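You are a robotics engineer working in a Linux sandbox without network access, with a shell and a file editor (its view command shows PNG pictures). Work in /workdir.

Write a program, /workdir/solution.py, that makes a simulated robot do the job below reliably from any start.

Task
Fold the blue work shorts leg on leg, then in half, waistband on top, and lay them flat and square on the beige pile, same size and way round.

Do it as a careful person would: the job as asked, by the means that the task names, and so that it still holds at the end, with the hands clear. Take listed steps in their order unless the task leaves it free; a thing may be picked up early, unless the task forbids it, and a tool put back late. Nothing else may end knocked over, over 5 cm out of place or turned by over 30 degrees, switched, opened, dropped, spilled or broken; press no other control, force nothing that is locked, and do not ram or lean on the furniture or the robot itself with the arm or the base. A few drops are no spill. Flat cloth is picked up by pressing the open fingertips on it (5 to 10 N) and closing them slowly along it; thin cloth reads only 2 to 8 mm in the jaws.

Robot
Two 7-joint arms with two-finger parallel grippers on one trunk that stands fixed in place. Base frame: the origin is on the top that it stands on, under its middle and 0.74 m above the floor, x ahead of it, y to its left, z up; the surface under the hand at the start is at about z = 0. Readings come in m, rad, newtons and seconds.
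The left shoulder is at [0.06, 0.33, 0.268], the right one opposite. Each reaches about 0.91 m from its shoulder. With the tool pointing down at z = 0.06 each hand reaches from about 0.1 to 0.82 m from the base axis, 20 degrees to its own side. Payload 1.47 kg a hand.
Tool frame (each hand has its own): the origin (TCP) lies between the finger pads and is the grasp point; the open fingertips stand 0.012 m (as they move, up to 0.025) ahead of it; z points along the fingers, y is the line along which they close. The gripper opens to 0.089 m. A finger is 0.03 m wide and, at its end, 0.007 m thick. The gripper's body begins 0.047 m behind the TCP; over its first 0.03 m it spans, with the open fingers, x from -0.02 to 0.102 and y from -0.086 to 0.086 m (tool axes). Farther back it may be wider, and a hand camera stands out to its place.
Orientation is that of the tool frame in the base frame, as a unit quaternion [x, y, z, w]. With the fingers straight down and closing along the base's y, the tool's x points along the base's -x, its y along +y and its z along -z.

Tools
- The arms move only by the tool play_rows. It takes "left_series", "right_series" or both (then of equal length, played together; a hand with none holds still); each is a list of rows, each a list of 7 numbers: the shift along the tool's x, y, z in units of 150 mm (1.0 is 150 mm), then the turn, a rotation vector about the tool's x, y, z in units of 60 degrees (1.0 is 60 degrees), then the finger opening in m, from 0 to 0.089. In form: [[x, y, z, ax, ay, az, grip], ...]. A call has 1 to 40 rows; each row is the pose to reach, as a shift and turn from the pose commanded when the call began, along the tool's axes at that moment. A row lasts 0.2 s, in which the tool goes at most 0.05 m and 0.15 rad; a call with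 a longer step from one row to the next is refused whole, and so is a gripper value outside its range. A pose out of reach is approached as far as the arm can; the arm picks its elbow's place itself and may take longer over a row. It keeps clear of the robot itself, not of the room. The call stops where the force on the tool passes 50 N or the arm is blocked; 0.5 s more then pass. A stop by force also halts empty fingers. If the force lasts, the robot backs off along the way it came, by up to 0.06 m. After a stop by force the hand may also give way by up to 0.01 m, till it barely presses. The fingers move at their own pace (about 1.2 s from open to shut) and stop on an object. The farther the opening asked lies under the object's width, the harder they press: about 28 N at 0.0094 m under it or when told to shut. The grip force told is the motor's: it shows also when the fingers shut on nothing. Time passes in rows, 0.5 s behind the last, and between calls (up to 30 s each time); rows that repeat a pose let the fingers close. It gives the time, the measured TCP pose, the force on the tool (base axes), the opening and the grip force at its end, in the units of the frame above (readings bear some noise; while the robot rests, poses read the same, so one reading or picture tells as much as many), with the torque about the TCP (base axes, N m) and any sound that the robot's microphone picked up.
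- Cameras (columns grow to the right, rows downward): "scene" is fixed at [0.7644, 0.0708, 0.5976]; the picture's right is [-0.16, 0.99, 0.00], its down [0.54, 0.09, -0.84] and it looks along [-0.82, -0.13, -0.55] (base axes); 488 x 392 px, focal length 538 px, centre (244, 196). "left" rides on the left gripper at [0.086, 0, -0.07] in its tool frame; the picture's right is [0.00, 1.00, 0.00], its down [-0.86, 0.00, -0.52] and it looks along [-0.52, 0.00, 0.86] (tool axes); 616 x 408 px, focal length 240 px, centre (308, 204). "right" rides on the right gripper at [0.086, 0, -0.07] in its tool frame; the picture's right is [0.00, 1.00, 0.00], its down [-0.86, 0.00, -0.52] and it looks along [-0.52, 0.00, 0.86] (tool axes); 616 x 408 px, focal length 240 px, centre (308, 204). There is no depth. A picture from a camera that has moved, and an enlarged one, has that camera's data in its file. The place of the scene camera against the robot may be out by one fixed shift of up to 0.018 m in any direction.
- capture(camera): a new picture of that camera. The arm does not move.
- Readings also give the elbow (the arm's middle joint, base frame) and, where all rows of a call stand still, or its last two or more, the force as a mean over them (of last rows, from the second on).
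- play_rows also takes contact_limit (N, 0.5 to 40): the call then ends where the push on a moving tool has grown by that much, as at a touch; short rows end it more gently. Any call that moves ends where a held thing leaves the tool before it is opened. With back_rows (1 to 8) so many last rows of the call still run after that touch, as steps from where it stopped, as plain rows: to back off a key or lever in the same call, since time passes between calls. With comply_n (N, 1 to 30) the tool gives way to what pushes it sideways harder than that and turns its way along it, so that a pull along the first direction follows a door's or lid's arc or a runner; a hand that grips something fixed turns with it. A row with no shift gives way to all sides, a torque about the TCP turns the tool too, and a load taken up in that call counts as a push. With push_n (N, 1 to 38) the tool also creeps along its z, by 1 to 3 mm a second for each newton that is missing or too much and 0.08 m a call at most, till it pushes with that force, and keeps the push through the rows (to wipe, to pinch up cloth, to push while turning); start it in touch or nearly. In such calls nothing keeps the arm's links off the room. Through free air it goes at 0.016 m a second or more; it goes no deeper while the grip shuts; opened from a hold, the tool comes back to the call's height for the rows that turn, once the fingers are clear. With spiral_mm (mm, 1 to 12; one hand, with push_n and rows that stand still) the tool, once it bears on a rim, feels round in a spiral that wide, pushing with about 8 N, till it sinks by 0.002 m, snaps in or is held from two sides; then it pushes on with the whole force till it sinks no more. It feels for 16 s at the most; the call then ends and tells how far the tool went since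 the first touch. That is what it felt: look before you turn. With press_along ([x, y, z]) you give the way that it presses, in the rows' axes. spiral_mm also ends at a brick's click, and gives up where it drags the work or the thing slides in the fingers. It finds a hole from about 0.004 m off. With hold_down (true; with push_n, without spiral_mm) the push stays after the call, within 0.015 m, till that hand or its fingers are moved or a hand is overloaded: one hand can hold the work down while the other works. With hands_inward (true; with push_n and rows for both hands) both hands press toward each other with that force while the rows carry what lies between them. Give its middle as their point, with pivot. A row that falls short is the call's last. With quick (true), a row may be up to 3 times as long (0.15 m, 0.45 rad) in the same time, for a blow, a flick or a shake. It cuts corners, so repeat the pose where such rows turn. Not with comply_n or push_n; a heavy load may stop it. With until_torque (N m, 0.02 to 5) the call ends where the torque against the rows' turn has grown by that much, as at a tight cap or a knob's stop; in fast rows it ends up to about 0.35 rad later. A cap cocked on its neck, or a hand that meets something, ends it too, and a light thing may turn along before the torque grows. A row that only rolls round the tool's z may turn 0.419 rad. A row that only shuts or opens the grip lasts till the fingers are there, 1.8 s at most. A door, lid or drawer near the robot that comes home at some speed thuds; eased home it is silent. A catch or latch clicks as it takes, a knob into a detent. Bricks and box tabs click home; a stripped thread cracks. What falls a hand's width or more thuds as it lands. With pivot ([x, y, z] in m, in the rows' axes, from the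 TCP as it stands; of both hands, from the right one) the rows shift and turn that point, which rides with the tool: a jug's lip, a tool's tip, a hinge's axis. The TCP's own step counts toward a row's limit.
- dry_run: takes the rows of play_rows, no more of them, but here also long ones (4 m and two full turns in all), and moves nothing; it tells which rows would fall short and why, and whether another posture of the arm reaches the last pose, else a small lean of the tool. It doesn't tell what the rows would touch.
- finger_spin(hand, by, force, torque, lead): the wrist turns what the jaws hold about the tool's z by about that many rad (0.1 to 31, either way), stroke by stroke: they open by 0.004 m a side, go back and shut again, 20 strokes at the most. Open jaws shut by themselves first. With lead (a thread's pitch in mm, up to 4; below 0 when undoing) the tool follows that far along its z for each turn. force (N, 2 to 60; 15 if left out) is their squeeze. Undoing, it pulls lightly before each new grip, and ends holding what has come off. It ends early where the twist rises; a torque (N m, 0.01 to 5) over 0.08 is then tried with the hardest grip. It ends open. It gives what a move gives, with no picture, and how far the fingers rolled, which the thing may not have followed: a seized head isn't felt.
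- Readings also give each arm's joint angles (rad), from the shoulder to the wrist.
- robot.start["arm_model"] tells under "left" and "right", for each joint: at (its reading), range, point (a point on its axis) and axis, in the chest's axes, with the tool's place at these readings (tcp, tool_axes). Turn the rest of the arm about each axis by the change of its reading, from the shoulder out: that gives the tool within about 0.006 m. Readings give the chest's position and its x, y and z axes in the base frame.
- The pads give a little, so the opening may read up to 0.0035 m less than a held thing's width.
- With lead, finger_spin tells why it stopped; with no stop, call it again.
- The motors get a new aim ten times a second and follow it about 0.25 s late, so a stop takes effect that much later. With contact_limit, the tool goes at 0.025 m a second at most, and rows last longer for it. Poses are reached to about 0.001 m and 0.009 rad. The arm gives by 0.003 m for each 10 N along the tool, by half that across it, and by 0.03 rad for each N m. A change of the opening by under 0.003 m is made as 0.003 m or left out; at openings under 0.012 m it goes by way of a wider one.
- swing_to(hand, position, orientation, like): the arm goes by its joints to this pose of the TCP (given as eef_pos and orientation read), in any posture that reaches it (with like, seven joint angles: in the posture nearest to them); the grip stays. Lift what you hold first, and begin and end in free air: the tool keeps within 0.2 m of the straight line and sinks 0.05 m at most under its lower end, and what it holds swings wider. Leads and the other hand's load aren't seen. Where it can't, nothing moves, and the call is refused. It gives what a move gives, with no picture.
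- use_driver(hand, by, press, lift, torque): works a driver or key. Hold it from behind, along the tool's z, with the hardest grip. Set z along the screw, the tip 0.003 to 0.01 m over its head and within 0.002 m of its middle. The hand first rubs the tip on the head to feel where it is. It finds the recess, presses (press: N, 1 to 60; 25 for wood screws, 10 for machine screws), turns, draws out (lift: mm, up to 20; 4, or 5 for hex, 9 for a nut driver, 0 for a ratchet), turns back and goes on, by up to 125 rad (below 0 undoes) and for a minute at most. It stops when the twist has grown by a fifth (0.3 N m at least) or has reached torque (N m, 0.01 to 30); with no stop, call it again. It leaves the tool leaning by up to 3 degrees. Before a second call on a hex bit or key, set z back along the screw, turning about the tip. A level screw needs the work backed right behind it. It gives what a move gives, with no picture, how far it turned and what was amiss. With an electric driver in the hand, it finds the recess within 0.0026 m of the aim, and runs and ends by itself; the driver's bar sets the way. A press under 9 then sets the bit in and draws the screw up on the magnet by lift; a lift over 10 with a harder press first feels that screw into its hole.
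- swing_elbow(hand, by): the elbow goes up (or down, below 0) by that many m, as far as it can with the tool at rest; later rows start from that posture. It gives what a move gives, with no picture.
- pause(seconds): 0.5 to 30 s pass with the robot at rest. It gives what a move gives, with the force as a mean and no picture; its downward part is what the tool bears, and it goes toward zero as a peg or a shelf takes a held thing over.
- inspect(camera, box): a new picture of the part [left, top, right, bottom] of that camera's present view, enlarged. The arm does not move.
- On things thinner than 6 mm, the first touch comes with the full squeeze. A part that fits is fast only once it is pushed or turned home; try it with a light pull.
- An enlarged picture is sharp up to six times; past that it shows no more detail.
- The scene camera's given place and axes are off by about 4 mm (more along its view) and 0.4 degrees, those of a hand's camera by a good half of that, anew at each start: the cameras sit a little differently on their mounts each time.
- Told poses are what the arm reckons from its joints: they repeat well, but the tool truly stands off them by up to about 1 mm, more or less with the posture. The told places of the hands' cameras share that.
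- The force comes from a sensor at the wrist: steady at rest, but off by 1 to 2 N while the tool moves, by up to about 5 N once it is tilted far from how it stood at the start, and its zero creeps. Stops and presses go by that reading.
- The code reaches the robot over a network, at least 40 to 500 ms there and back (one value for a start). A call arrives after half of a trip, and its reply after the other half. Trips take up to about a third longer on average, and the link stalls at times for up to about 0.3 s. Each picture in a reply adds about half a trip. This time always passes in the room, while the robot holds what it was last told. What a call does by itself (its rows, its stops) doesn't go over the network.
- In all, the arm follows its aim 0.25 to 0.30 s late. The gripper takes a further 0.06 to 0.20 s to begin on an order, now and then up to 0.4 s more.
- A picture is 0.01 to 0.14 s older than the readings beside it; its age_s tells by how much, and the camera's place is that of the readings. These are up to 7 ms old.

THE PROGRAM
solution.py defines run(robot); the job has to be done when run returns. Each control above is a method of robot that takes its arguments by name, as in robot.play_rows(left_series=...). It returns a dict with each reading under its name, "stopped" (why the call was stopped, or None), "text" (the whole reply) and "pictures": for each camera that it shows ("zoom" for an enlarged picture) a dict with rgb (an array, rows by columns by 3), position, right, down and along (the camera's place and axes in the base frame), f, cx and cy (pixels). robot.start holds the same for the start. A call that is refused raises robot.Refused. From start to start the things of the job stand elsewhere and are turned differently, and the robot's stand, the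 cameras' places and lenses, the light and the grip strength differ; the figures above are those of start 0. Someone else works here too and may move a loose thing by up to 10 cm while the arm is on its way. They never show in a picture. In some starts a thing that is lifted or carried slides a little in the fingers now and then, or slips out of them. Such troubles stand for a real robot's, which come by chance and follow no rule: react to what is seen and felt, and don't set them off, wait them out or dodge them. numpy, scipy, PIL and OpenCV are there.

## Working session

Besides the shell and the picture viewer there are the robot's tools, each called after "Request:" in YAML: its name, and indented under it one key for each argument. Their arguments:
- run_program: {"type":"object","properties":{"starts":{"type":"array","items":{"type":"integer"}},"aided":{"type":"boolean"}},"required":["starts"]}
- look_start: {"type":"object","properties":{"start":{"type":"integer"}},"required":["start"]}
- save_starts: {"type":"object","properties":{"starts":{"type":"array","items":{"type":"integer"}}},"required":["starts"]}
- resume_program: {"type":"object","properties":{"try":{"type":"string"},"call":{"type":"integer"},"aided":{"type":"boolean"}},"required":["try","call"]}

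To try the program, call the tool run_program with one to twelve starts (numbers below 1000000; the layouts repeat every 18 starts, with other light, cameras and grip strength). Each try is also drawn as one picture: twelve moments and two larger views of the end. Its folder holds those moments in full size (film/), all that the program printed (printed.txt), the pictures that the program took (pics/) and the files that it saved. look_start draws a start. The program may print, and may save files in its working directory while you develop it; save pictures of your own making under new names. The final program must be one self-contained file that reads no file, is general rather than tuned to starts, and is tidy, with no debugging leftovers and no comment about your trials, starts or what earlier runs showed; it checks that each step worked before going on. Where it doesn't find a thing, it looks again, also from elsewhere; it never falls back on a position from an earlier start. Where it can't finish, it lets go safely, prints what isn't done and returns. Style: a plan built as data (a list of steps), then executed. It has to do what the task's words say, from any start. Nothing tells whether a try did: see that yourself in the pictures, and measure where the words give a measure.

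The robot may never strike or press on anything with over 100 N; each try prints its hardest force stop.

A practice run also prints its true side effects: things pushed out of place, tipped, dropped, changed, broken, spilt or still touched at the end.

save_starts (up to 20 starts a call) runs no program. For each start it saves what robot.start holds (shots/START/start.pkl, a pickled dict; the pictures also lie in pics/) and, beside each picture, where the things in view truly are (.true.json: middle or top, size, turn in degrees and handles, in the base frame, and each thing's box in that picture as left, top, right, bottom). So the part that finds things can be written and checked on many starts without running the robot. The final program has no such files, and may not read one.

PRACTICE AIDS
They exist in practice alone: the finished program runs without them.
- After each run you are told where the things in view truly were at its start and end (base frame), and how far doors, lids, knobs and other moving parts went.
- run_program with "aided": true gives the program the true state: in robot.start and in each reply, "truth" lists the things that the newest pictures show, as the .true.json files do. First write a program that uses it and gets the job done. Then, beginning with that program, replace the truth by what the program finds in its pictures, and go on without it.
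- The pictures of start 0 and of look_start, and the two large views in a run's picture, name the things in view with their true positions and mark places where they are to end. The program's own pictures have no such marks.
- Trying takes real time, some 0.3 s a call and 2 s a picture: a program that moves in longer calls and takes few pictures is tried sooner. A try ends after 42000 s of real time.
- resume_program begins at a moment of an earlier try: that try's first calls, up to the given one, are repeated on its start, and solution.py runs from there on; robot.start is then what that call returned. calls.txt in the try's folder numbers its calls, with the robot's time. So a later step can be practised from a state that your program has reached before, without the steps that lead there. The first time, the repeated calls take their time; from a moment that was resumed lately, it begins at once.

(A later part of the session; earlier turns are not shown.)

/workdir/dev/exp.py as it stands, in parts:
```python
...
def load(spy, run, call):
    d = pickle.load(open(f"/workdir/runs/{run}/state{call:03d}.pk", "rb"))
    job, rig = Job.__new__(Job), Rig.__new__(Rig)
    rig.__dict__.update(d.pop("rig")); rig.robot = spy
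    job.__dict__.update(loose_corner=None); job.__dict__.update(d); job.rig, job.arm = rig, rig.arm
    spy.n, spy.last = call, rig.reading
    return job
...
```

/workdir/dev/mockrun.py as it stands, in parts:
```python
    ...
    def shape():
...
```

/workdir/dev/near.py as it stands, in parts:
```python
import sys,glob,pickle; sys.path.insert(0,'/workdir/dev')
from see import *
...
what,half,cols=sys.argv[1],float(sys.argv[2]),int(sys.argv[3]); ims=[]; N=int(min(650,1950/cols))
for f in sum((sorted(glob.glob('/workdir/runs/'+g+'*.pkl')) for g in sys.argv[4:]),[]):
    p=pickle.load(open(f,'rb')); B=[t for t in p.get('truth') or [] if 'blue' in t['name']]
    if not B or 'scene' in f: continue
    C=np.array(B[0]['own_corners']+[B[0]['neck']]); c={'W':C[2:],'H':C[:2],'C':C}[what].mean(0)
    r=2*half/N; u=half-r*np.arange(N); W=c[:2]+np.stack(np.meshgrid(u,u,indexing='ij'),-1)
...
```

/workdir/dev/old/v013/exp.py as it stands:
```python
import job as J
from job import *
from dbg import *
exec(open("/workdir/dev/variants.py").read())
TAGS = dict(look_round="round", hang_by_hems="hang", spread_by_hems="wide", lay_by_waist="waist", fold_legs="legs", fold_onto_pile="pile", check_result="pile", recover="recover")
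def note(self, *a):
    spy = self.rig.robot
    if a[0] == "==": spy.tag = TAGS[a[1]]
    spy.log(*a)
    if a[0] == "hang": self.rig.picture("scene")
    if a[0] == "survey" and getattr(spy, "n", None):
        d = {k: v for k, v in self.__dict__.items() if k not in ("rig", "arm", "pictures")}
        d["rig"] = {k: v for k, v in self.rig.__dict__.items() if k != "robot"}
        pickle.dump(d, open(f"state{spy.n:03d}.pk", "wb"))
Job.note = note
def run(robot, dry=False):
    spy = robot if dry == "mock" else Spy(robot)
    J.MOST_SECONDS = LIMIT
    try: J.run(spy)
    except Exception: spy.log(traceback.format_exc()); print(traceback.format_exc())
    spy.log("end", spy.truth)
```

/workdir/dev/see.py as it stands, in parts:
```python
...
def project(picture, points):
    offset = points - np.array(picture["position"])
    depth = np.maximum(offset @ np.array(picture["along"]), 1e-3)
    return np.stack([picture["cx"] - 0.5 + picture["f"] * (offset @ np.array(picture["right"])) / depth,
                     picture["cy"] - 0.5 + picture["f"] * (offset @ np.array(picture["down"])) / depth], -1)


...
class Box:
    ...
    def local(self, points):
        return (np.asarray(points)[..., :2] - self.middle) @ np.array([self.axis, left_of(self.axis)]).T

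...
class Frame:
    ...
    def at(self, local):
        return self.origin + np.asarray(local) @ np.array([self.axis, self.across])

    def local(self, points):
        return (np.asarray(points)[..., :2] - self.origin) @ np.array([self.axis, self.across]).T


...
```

View /tmp/m.png

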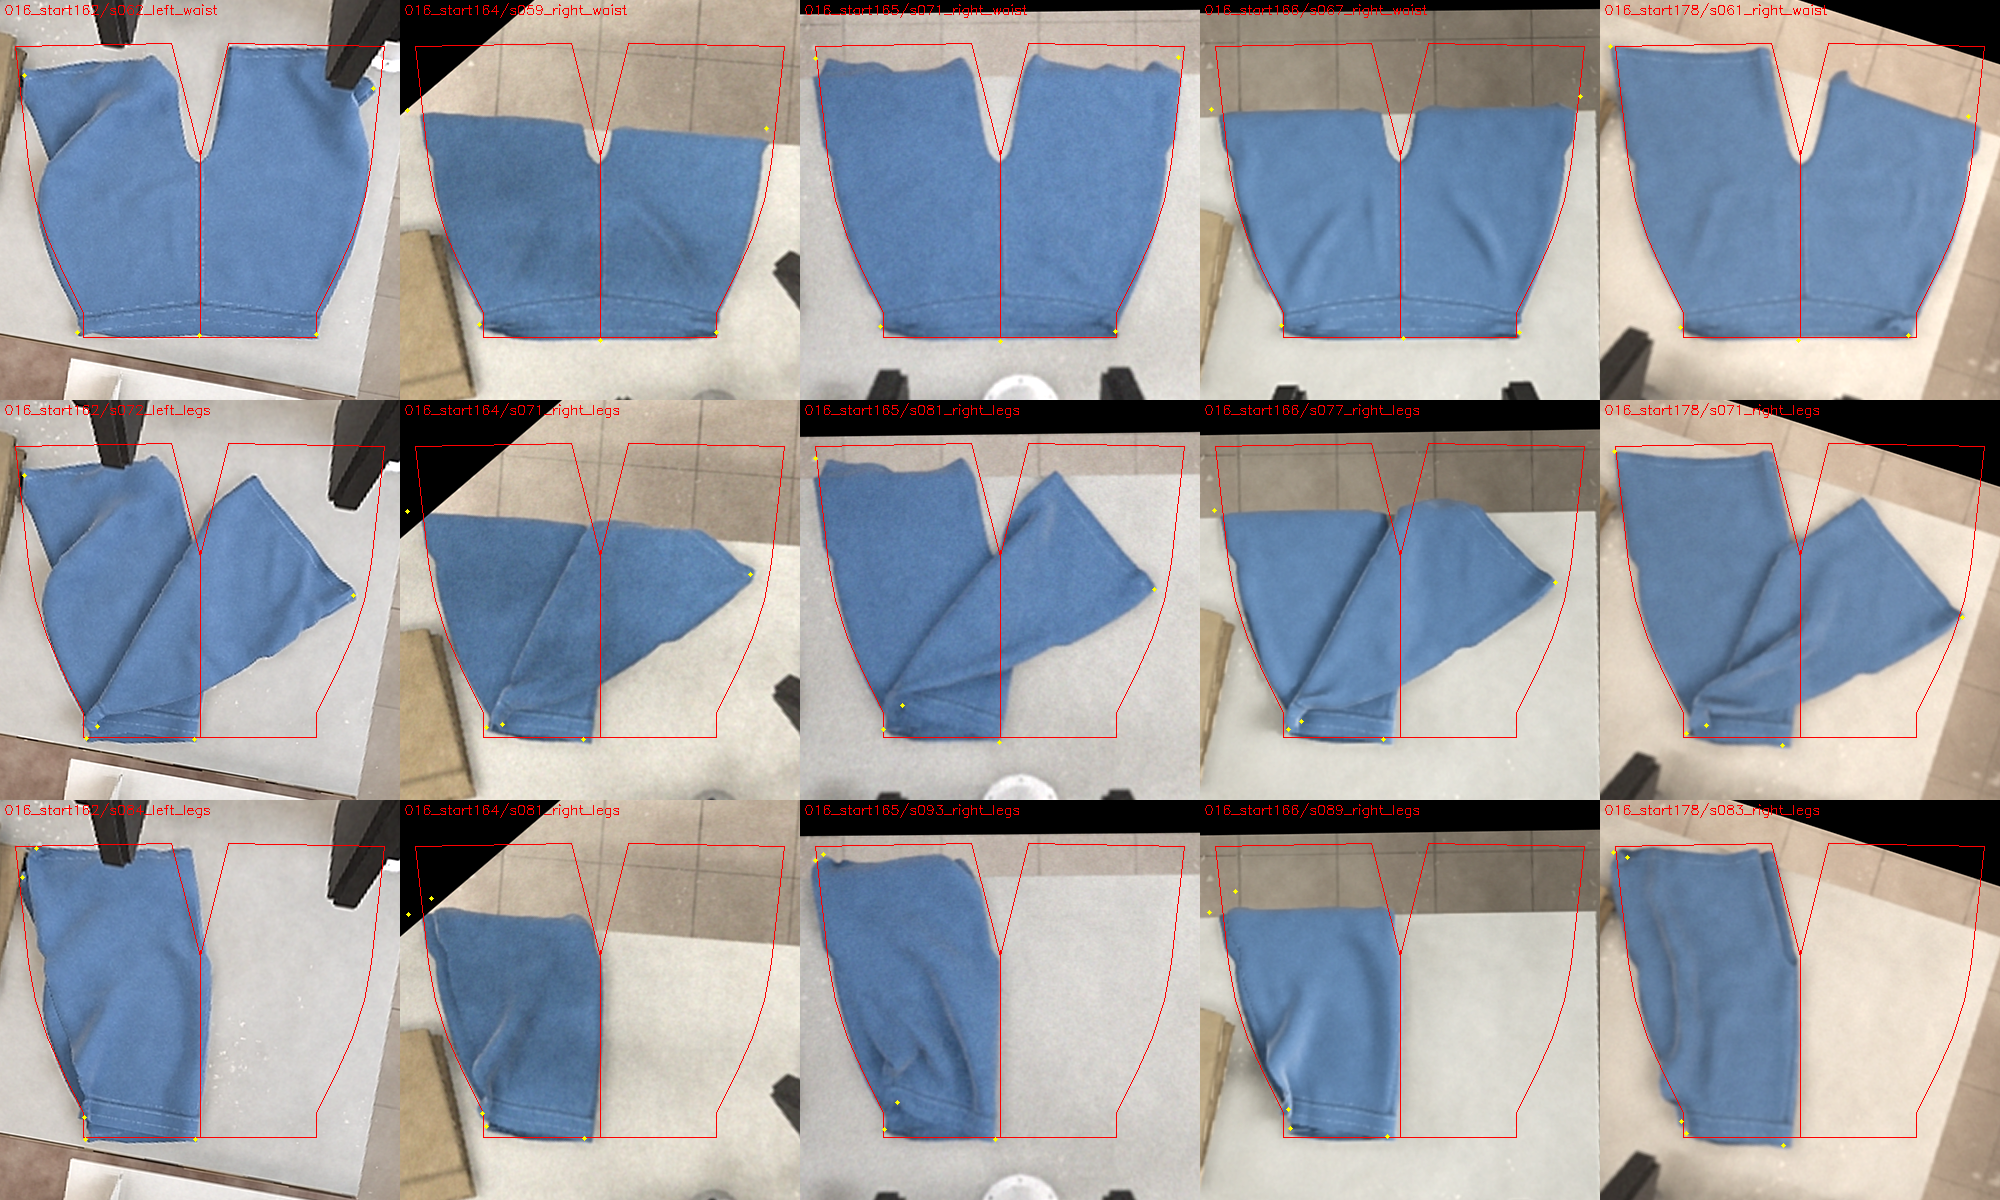

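```bash
cd /workdir; cat dev/near.py; cat > /tmp/wc.py <<'E'
import sys,glob,pickle; sys.path.insert(0,'/workdir/dev')
from job import *
cols=[]
for run in sys.argv[1:]:
    d='/workdir/runs/'+run
    sts=[(f,pickle.load(open(f,'rb'))) for f in sorted(glob.glob(d+'/state*.pk'))]
    sts=[(f,s) for f,s in sts if 'shorts' in s]
    S=sts[0][1]; F=S['shorts']
    pics=[(f,F,0.015) for f in sorted(glob.glob(d+'/s*_waist.pkl'))+sorted(glob.glob(d+'/s*_legs.pkl')) if '_'+S['free']+'_' in f][-3:]
    pics+=[(f,sts[1][1]['pile'],0.05) for f in sorted(glob.glob(d+'/s*_pile.pkl')) if '_'+S['near']+'_' in f][-1:]
    ims=[]
    for k,(f,F,z) in enumerate(pics):
        p=pickle.load(open(f,'rb')); N=340; r=0.2/N
        u=0.15-r*np.arange(N); w=0.25-r*np.arange(N)
        if k==0: w=-w
        W=F.at(np.stack(np.meshgrid(u,w,indexing='ij'),-1))
        px=project(p,np.dstack([W,np.full(W.shape[:2],z)])).astype(np.float32)
        im=cv2.remap(np.asarray(p['rgb']),px,None,cv2.INTER_CUBIC).astype(float); im=np.clip((im/np.percentile(im[...,2],90))**1.5*220,0,255).astype(np.uint8)
        B=[t for t in p.get('truth') or [] if 'blue' in t['name']]
        if B:
            L=F.local(np.array(B[0]['own_corners']))
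            if k==0: L[:,1]*=-1
            for c in L: cv2.circle(im,tuple(map(int,(([0.15,0.25]-c)/r)[::-1])),2,(255,255,0),-1)
        cv2.putText(im,f[14:-4],(4,14),0,0.45,(255,0,0),1); ims.append(im)
    ims+=[0*ims[0]]*(4-len(ims))
    cols.append(np.vstack(ims))
cv2.imwrite('/tmp/m.png',np.hstack(cols)[...,::-1])
E
python3 /tmp/wc.py 016_start162 016_start164 016_start165 016_start166 016_start178
```

```text
import sys,glob,pickle; sys.path.insert(0,'/workdir/dev')
from see import *
# usage: near.py what half cols files : top views about the waist (what=W), hems (H) or centre (C), true corners marked with their heights
what,half,cols=sys.argv[1],float(sys.argv[2]),int(sys.argv[3]); ims=[]; N=int(min(650,1950/cols))
for f in sum((sorted(glob.glob('/workdir/runs/'+g+'*.pkl')) for g in sys.argv[4:]),[]):
    p=pickle.load(open(f,'rb')); B=[t for t in p.get('truth') or [] if 'blue' in t['name']]
    if not B or 'scene' in f: continue
    C=np.array(B[0]['own_corners']+[B[0]['neck']]); c={'W':C[2:],'H':C[:2],'C':C}[what].mean(0)
    r=2*half/N; u=half-r*np.arange(N); W=c[:2]+np.stack(np.meshgrid(u,u,indexing='ij'),-1)
    px=project(p,np.dstack([W,np.full(W.shape[:2],0.01)])).astype(np.float32)
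    im=cv2.remap(np.asarray(p['rgb']),px,None,cv2.INTER_CUBIC); im=np.clip(im*(210/np.percentile(im[...,2],90)),0,255).astype(np.uint8)
    pos=np.array(p['position'])
    for k,(q,n) in enumerate(zip(C,'HhWwN')):
        g=pos+(q-pos)*(0.01-pos[2])/(q[2]-pos[2]); x=tuple(map(int,((half-(g[:2]-c[:2]))/r)[::-1]))
        cv2.circle(im,x,3,(255,0,0),-1); cv2.putText(im,f"{n}{1000*q[2]:.0f}",(x[0]+4,x[1]+14*(k%2)),0,0.5,(255,255,0),1)
    print(f[14:],C.round(3).tolist())
    cv2.putText(im,f.split('runs/')[1][:-4],(4,16),0,0.5,(255,0,0),2); ims.append(im)
ims+=[0*ims[0]]*(-len(ims)%cols)
cv2.imwrite('/tmp/m.png',np.vstack([np.hstack(ims[i:i+cols]) for i in range(0,len(ims),cols)])[...,::-1])
```

View /tmp/m.png

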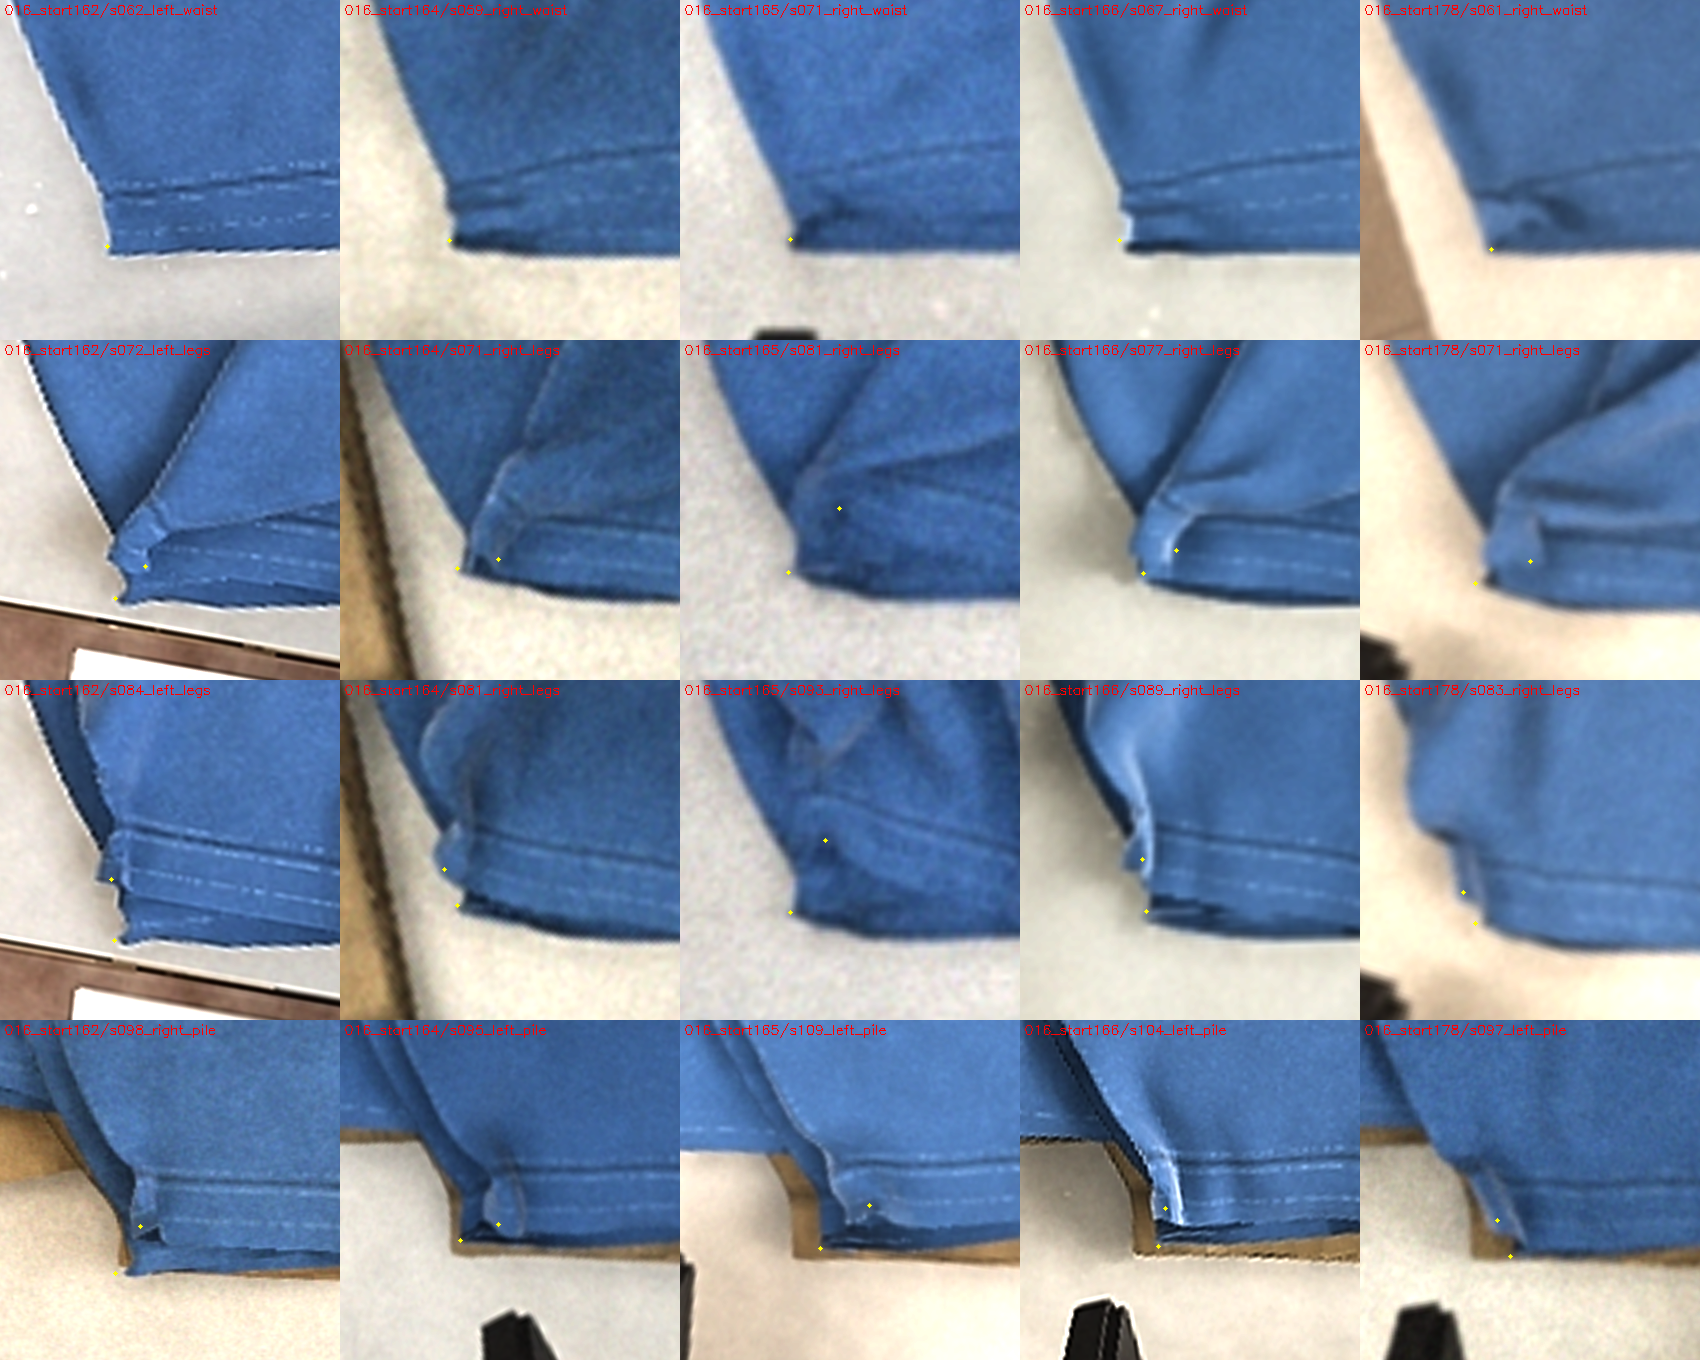

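```bash
cd /workdir; for s in 162 164 165 166 178; do python3 - $s <<'E'
import sys,glob,pickle
f=sorted(glob.glob(f'/workdir/runs/016_start{sys.argv[1]}/s*_pile.pkl'))[-1]
for t in pickle.load(open(f,'rb'))['truth']:
    print({k:v for k,v in t.items() if k not in('box','name','size','foot_top_z')})
E
done; grep -v "\]   \.\|\] pic\|tip1\|stretch\|\] end" runs/016_start162/log.txt | cut -c1-220; cat dev/dbg.py
```

```text
{'centre': [0.285, -0.379, 0.044], 'corners': [[0.178, -0.514, 0.051], [0.308, -0.564, 0.044], [0.443, -0.251, 0.051], [0.197, -0.242, 0.044]], 'top_z': 0.083, 'own_corners': [[0.317, -0.536, 0.034], [0.308, -0.564, 0.044], [0.444, -0.437, 0.04], [0.417, -0.421, 0.064]], 'lies_open': 0.3, 'neck': [0.443, -0.251, 0.051]}
{'centre': [0.312, -0.417, 0.024], 'yaw': -83.0, 'tilt': 0}
{'centre': [0.301, -0.407, 0.008], 'yaw': -94.0, 'tilt': 0}
{'centre': [0.502, 0.307, 0.043], 'corners': [[0.545, 0.146, 0.053], [0.658, 0.381, 0.047], [0.519, 0.511, 0.034], [0.31, 0.247, 0.052]], 'top_z': 0.069, 'own_corners': [[0.516, 0.461, 0.035], [0.519, 0.511, 0.034], [0.395, 0.414, 0.053], [0.393, 0.39, 0.061]], 'lies_open': 0.31, 'neck': [0.31, 0.247, 0.052]}
{'centre': [0.482, 0.339, 0.024], 'yaw': 63.0, 'tilt': 0}
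{'centre': [0.484, 0.324, 0.008], 'yaw': 61.0, 'tilt': 0}
{'centre': [0.376, 0.183, 0.042], 'corners': [[0.5, 0.069, 0.064], [0.46, 0.343, 0.036], [0.27, 0.348, 0.054], [0.262, 0.014, 0.047]], 'top_z': 0.071, 'own_corners': [[0.313, 0.331, 0.033], [0.273, 0.346, 0.041], [0.226, 0.202, 0.051], [0.255, 0.177, 0.067]], 'lies_open': 0.31, 'neck': [0.262, 0.014, 0.047]}
{'centre': [0.342, 0.203, 0.024], 'yaw': 98.0, 'tilt': 0}
{'centre': [0.349, 0.2, 0.008], 'yaw': 96.0, 'tilt': 0}
{'centre': [0.374, 0.215, 0.042], 'corners': [[0.517, 0.316, 0.052], [0.341, 0.418, 0.027], [0.21, 0.106, 0.05], [0.456, 0.071, 0.047]], 'top_z': 0.074, 'own_corners': [[0.34, 0.373, 0.033], [0.341, 0.418, 0.027], [0.24, 0.282, 0.048], [0.261, 0.273, 0.067]], 'lies_open': 0.31, 'neck': [0.213, 0.11, 0.059]}
{'centre': [0.349, 0.238, 0.024], 'yaw': 78.0, 'tilt': 0}
{'centre': [0.351, 0.228, 0.008], 'yaw': 75.0, 'tilt': 0}
{'centre': [0.404, 0.338, 0.042], 'corners': [[0.531, 0.468, 0.034], [0.352, 0.519, 0.044], [0.234, 0.225, 0.046], [0.493, 0.197, 0.06]], 'top_z': 0.073, 'own_corners': [[0.391, 0.485, 0.034], [0.352, 0.519, 0.044], [0.259, 0.392, 0.047], [0.281, 0.396, 0.065]], 'lies_open': 0.31, 'neck': [0.236, 0.237, 0.058]}
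{'centre': [0.375, 0.363, 0.024], 'yaw': 80.0, 'tilt': 0}
{'centre': [0.379, 0.354, 0.008], 'yaw': 78.0, 'tilt': 0}
[0 t0.0] == look_round
[4 t7.9] round [ 0.293 -0.161] [0.69  1.088] [ 0.456 -0.251] 3.095093861523738 1.0 [0.363 0.062] [ 0. -1.] 0.6249999999999972 set()
[5 t11.3] == hang_by_hems
[10 t22.2] pinch {'left': (array([ 0.337, -0.129,  0.031]), array([0.9, 0.8, 6.9]), np.float64(3.4))}
[17 t33.5] tip2 [0.416 0.008 0.3  ]
[19 t41.3] took 3.0
[19 t41.3] span 0.5396643215925989
[27 t54.4] tip2 [0.284 0.003 0.19 ]
[29 t63.0] took 2.7
[29 t63.0] span 0.6577498232610937
[29 t63.0] == spread_by_hems
[29 t63.0] place 0.5768018219957127 [0.235 0.12 ] 0.0
[44 t87.0] survey 0.17346250000000002 [ 0.451 -0.254] 3.107888240935365 0.005824375806483277
[44 t87.0] hips 0.007556984202759442 (array([0.574, 0.103]), np.float64(3.138811835296556))
[44 t87.0] == lay_by_waist
[44 t87.0] hips 0.007556984202759442 (array([0.574, 0.103]), np.float64(3.138811835296556))
[44 t87.0] corner [-0.008  0.147]
[44 t87.0] corner [-0.012 -0.16 ]
[47 t96.5] pinch {'left': (array([0.564, 0.242, 0.028]), array([-1.9,  0.6,  7.3]), np.float64(9.9)), 'right': (array([ 0.565, -0.047,  0.028]), array([-1.7,  1. ,  6.8]), np.float64(4.6))}
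[47 t96.5] place 0.46974646728831165 [0.565 0.105] 3.316125578789226
[53 t106.6] hang
[63 t122.8] survey 0.206625 [ 0.451 -0.255] 3.1042403216818606 0.005813615395010789
[63 t122.8] hips 0.0042627558418273075 (array([0.596, 0.113]), np.float64(-2.9669975784486677))
[63 t122.8] covered 0.9516129032258065 [-0.253  0.265]
[63 t122.8] == fold_legs
[63 t122.8] corner [ 0.001 -0.187]
[63 t122.8] corner [0.006 0.187]
[66 t131.7] pinch {'left': (array([0.552, 0.276, 0.028]), array([-0.9, -0.8,  6.8]), np.float64(4.8999999999999995))}
[73 t142.4] survey 0.15101875 [ 0.452 -0.255] 3.099569923713677 0.005777502274256228
[73 t142.4] hem [ 0.229 -0.248] [0.465 0.281] [0.267 0.239]
[77 t151.5] pinch {'left': (array([0.333, 0.299, 0.027]), array([-0.2, -0.8,  7.3]), np.float64(3.0))}
[85 t166.8] survey 0.11308750000000001 [ 0.452 -0.255] 3.099569923713677 0.008507370351135548
[85 t166.8] strip 0.003479491549619963 (array([-0.014,  0.004]), np.float64(-0.07661782273702356))
[85 t166.8] == fold_onto_pile
[85 t166.8] edges 0.0002744790388156241 0.26385388735411786 [0.262 0.256] 0.2561238691905444
[88 t176.9] pinch {'left': (array([0.356, 0.064, 0.03 ]), array([-1.2, -0.5, 10.2]), np.float64(10.6)), 'right': (array([ 0.377, -0.135,  0.032]), array([-1.9, -0.5,  9.8]), np.float64(9.9))}
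[89 t180.2] hang 0.860596543024458
[91 t184.1] there 1.6048890344590312
[93 t190.2] == check_result
[98 t196.3] survey 0.0760125 [ 0.452 -0.255] 3.099569923713677 0.12124592260483301
[98 t196.3] fit 0.005151752357424101 0.07231875 0.00433125
[98 t196.3] result [ 0.004  0.013 -0.01   0.004]
"""logging wrapper for practice runs"""
import os, pickle, sys, json, traceback
import numpy as np, cv2
START = int(os.getcwd().split("start")[-1].split("_")[0]) if "start" in os.getcwd() else -1
np.set_printoptions(precision=3, suppress=True, linewidth=220)
class Spy:
    def __init__(s, robot):
        s.robot, s.start, s.Refused = robot, robot.start, robot.Refused
        s.truth = robot.start.get("truth"); s.n = 0; s.tag = ""; s.last = robot.start; s.f = open("log.txt", "w")
    def log(s, *a):
        print(f"[{s.n} t{s.last['t']}]", *a, file=s.f, flush=True)
    def blue(s):
        b = [t for t in s.truth or [] if "blue" in t["name"]]
        return b[0] if b else None
    def __getattr__(s, name):
        fn = getattr(s.robot, name)
        def call(**kw):
            s.n += 1
            r = fn(**kw)
            if r.get("truth") and name in ("capture", "inspect"): s.truth = r["truth"]
            if "t" in r:
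                s.last = r
                hs = [h for h in ("left", "right") if h + "_series" in kw or kw.get("hand") == h]
                rows = len(kw.get("left_series") or kw.get("right_series") or [])
                s.log("  .", name, rows or kw.get("by", ""), *(f"{h[0]} p{np.array(r[h+'_eef_pos'])} F{r[h+'_wrist_force']} w{r[h+'_width']} q{np.round(r[h+'_joint angles'],2)}" for h in hs), r["stopped"] or "")
                odd = [l for l in r["text"].split("\n") if ":" not in l[:24] or "sound" in l[:24]]
                if odd: s.log("  ..", " | ".join(odd)[:400])
            for cam, p in (r.get("pictures") or {}).items():
                n = f"s{s.n:03d}_{cam}_{s.tag}"
                cv2.imwrite(n + ".png", np.ascontiguousarray(np.asarray(p["rgb"])[..., ::-1]))
                pickle.dump(dict(p, truth=r.get("truth"), last={k: v for k, v in s.last.items() if k not in ("pictures", "text")}), open(n + ".pkl", "wb"))
                b = s.blue() if r.get("truth") else None
                s.log("pic", n, b and {k: b[k] for k in ("own_corners", "neck", "lies_open", "top_z")})
            return r
        return call
```

```bash
cd /workdir; FREE=1 YR="(-0.7,0.55)" COLS=5 python3 dev/tops.py 016 "t_wide,t_waist,t_legs" 0.0032 162 165 178; cat dev/mockrun.py
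```

```text
"""runs exp.py on the kinematic stand-in, with ideal outcomes"""
import sys, glob, json, pickle
sys.path.insert(0, "/workdir/dev"); sys.path.insert(0, "/tmp")
import exp, job as J
from exp import *
from kin import Mock
from t2 import report
TABLES = {0: (0.29, -0.175, 0), 1: (0.25, 0.11, 0), 16: (0.25, 0.11, 0), 2: (0.265, 0.115, -45), 14: (0.265, 0.115, -45), 7: (0.2, -0.13, 0), 11: (0.2, -0.13, 0), 4: (0.25, 0.015, 0), 5: (0.25, 0.015, 0), 10: (0.25, 0.015, 0)}
def setup(layout):
    m = Mock(layout); m.last = {"t": 0}; m.truth = None
    m.log = lambda *a: (print("   ", *a) if a[0] in ("round", "place", "TROUBLE") or "Traceback" in str(a[0]) else None)
    th = [t for f in glob.glob(f"/workdir/shots/{layout if layout != 12 else 3}/pics/*.true.json") for t in json.load(open(f))["things"]]
    pile = [t for t in th if "beige" in t["name"] and t["centre"][2] > 0.02][0]; heap = [t for t in th if "blue" in t["name"]][0]
    x, y, a = TABLES.get(layout, (0.25, -0.085, 0))
    J.table_tone = lambda p: (0, 150)
    J.find_table = lambda *k: Box([x, y], toward(math.radians(a)), [0.7, 1.1])
    table = J.find_table()
    Rig.picture = lambda s, c: None
    def paint(P):
        im = np.zeros(GRID.shape[:2], np.uint8); cv2.fillPoly(im, [((P - GRID[0, 0]) / CELL)[:, ::-1].astype(np.int32)], 1); return (im > 0) & (table.inside(GRID) > 0.004)
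    ang = math.radians(pile["yaw"] - 90); PF = Frame(Frame(pile["centre"][:2], ang).at((-0.135, -0.154)), ang)
    J.pile_mask = lambda *k: paint(PF.at(FOLDED)) & (m.tag != "pile")
    state = {"n": 0}
    place = Job.__dict__.get("place0") or Job.place; Job.place0 = place
    def pl(s, *k): state["frame"] = place(s, *k); state["job"] = s; return state["frame"]
    Job.place = pl
    def shape():
        t = m.tag
        if t in ("round", "recover"): return np.array(heap["centre"][:2]) + [[0.1, 0.1], [0.1, -0.1], [-0.1, -0.1], [-0.1, 0.1]]
        f = state["frame"]
        if t == "wide": return f.at(np.r_[[0.36, 0] - SEAM[:6] * [1, -1], [(0, 0.32), (0.07, 0), (0, -0.32)], [0.36, 0] - SEAM[5::-1]])
        if t == "waist": return f.at(FLAT - [0.018, 0])
        if t == "pile": return PF.at(FOLDED)
        f = state["job"].shorts; state["n"] += 1
        if state["n"] == 1: return f.at(np.r_[FLAT[:9], [(0.44, -0.1), (0.25, -0.25), (0.12, 0.0), (0, 0)]])
        return f.at(np.r_[FLAT[:9], [(0, 0)]])
    J.cloth_mask = lambda *k: paint(shape())
    def find_tip(s, hand, height):
        top = s.rig.where(OTHER[hand]); axis = top[:2]; tip = np.r_[axis + [0.04, 0.04], top[2] - (0.66 if state.setdefault("tips", []).append(1) or len(state["tips"]) > int(__import__("os").environ.get("N", 1)) else 0.55)]
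        for shift in (0.19, -0.06): s.rig.move({hand: [s.side_pose(hand, [axis[0] + shift, axis[1] + 0.25 * SIDE[hand], height], 1.25)]}, 0.4)
        s.rig.move({hand: [s.side_pose(hand, [tip[0], axis[1] + 0.25 * SIDE[hand], tip[2] + 0.02], 1.4), s.side_pose(hand, tip + [0.0, 0.14 * SIDE[hand], 0.0])]}, 0.3)
        return tip
    Job.find_tip = find_tip
    Job.tension = lambda s, f: 3.0 * (s.span() > (0.63 if m.tag == "wide" else 0.34))
    return m
def detail(m):
    import os
    h = os.environ.get("H")
    if not h: return
    arm = Arm(m.start, h); last = None
    for tag, t, q, err in m.trace[::int(os.environ.get("S", 3))]:
        if h not in err or tag not in os.environ.get("T", tag): continue
        tcp, tool, P, A = arm.forward(q[h]); L = arm.links(q[h]); hi = L[L[:, 2] > 0.535]
        print(f"{tag} {t:5.1f} tcp{np.round(tcp,2)} el{np.round(P[3],2)} wr{np.round(P[4],2)} y{(hi[:,1]*SIDE[h]).max() if len(hi) else 0:5.2f} sw{arm.swivel(q[h]):5.2f} q{np.round(q[h],1)} e{err[h][0]:.3f}")
if __name__ == "__main__":
    for layout in map(int, sys.argv[1:]):
        print("LAYOUT", layout); m = setup(layout); exp.START = layout + 18; exp.run(m, "mock"); report(m); detail(m); print(getattr(m, "swings", []))
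```

View /tmp/m.png

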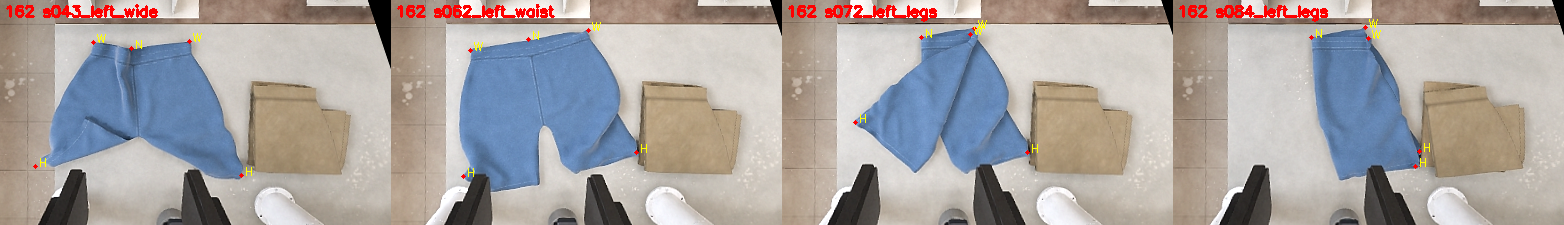

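```bash
cd /workdir; cat runs/0{09,10,11,12,13,14,15,16}*/log.txt | grep -o "stopped.*" | sed 's/[0-9.]\+/N/g' | sort | uniq -c | sort -rn | cut -c1-250; cat runs/0{11,12,13,14,15,16}*/log.txt | grep "   \.\. " | sed 's/^[^]]*] *//; s/[0-9.]\+/N/g' | cut -c1-200| sort | uniq -c | sort -rn | head -30;  cat runs/0{11,12,13,14,15,16}*/log.txt | grep TROUBLE | sed 's/^[^]]*] *//; s/[0-9.]\+/N/g' | sort | uniq -c | sort -rn
```

```text
     36 stopped (left hand): the arm was blocked (forearm on something outside); the commanded pose is now the measured one
     18 stopped in row N (left hand): the arm was blocked; the commanded pose is now the measured one
      5 stopped in row N (right hand): the held thing left the tool; the commanded pose is now the measured one
      3 stopped in row N (left hand): the held thing left the tool; the commanded pose is now the measured one
      3 stopped in row N (left hand): the arm was blocked (hand on something outside); the commanded pose is now the measured one
      2 stopped in row N (left hand): the arm was blocked (hand on the other arm); the commanded pose is now the measured one
    574 N left joints allow a turn about the tool's z of: [N, -N] | right joints allow a turn about the tool's z of: [N, -N]
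    388 N right joints allow a turn about the tool's z of: [N, -N]
    234 N left joints allow a turn about the tool's z of: [N, -N]
     78 N left joints allow a turn about the tool's z of: [N, -N] | right joints allow a turn about the tool's z of: [N, -N] | hardest press of base, trunk or arm so far: N N
     56 N right joints allow a turn about the tool's z of: [N, -N] | hardest press of base, trunk or arm so far: N N
     51 N hardest press of base, trunk or arm so far: N N
     43 N left joints allow a turn about the tool's z of: [N, -N] | hardest press of base, trunk or arm so far: N N
     28 N the left forearm leant on something, up to N N | hardest press of base, trunk or arm so far: N N
      6 N left joints allow a turn about the tool's z of: [N, N] | right joints allow a turn about the tool's z of: [N, -N]
      5 N left joints allow a turn about the tool's z of: [N, -N] | the left wrist leant on something, up to N N | stopped in row N (left hand): the arm was blocked; the commanded pose is now the measured one
      5 N left joints allow a turn about the tool's z of: [N, -N] | the left wrist leant on something, up to N N
      4 N right joints allow a turn about the tool's z of: [N, -N] | the left wrist leant on something, up to N N
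      3 N left joints allow a turn about the tool's z of: [N, -N] | right joints allow a turn about the tool's z of: [N, N]
      2 N right joints allow a turn about the tool's z of: [N, -N] | stopped in row N (right hand): the held thing left the tool; the commanded pose is now the measured one
      2 N right hand out of reach, approached as far as the arm can: row N (row N: the arm is stretched; short by N m and N rad) | right joints allow a turn about the tool's z of: [N, -N]
      2 N right hand out of reach, approached as far as the arm can: row N
      2 N left joints allow a turn about the tool's z of: [N, -N] | right joints allow a turn about the tool's z of: [N, -N] | the left wrist leant on something, up to N N
      2 N left hand out of reach, approached as far as the arm can: row N (row N: the arm would meet the robot's body; short by N m and N rad) | left joints allow a turn about the tool's z of: [N, N] | right 
      2 N left hand out of reach, approached as far as the arm can: row N (row N: the arm would meet the other arm; short by N m and N rad) | right hand out of reach, approached as far as the arm can: row N (
      2 N left hand out of reach, approached as far as the arm can: row N (row N: the arm would meet the other arm; short by N m and N rad) | left joints allow a turn about the tool's z of: [N, -N] | right jo
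      1 N right joints allow a turn about the tool's z of: [N, -N] | the left wrist leant on something, up to N N | stopped in row N (left hand): the arm was blocked; the commanded pose is now the measured on
      1 N right hand out of reach, approached as far as the arm can: row N (row N: the arm would meet the robot's body; short by N m and N rad) | right joints allow a turn about the tool's z of: [N, N] | hard
      1 N left joints allow a turn about the tool's z of: [N, N] | right joints allow a turn about the tool's z of: [N, N]
      1 N left joints allow a turn about the tool's z of: [N, N]
      1 N left joints allow a turn about the tool's z of: [N, -N] | right joints allow a turn about the tool's z of: [N, -N] | the left wrist leant on something, up to N N | stopped in row N (left hand): the 
      1 N left joints allow a turn about the tool's z of: [N, -N] | right joints allow a turn about the tool's z of: [N, -N] | the left forearm leant on something, up to N N | hardest press of base, trunk or 
      1 N left joints allow a turn about the tool's z of: [N, -N] | right joints allow a turn about the tool's z of: [N, -N] | hardest press of base, trunk or arm so far: N N | stopped in row N (left hand): t
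      1 N left hand out of reach, approached as far as the arm can: row N (row N: the arm can't take that pose from this posture; short by N m and N rad) | left joints allow a turn about the tool's z of: [N, 
     15 TROUBLE stopped (left hand): the arm was blocked (forearm on something outside); the commanded pose is now the measured one
      9 TROUBLE the waistband does not lie flat
      6 TROUBLE stopped in row N (left hand): the arm was blocked; the commanded pose is now the measured one
      5 TROUBLE the lowest corner was missed
      3 TROUBLE the pinch caught nothing
      2 TROUBLE the shorts do not lie folded on the pile
      2 TROUBLE the cloth slipped out
      1 TROUBLE the legs do not lie flat
      1 TROUBLE stopped in row N (right hand): the held thing left the tool; the commanded pose is now the measured one
      1 TROUBLE stopped in row N (left hand): the held thing left the tool; the commanded pose is now the measured one
      1 TROUBLE stopped in row N (left hand): the arm was blocked (hand on the other arm); the commanded pose is now the measured one
      1 TROUBLE stopped in row N (left hand): the arm was blocked (hand on something outside); the commanded pose is now the measured one
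      1 TROUBLE an end of the waistband is tucked incat: 'runs/009*/log.txt': No such file or directory
cat: 'runs/010*/log.txt': No such file or directory
```

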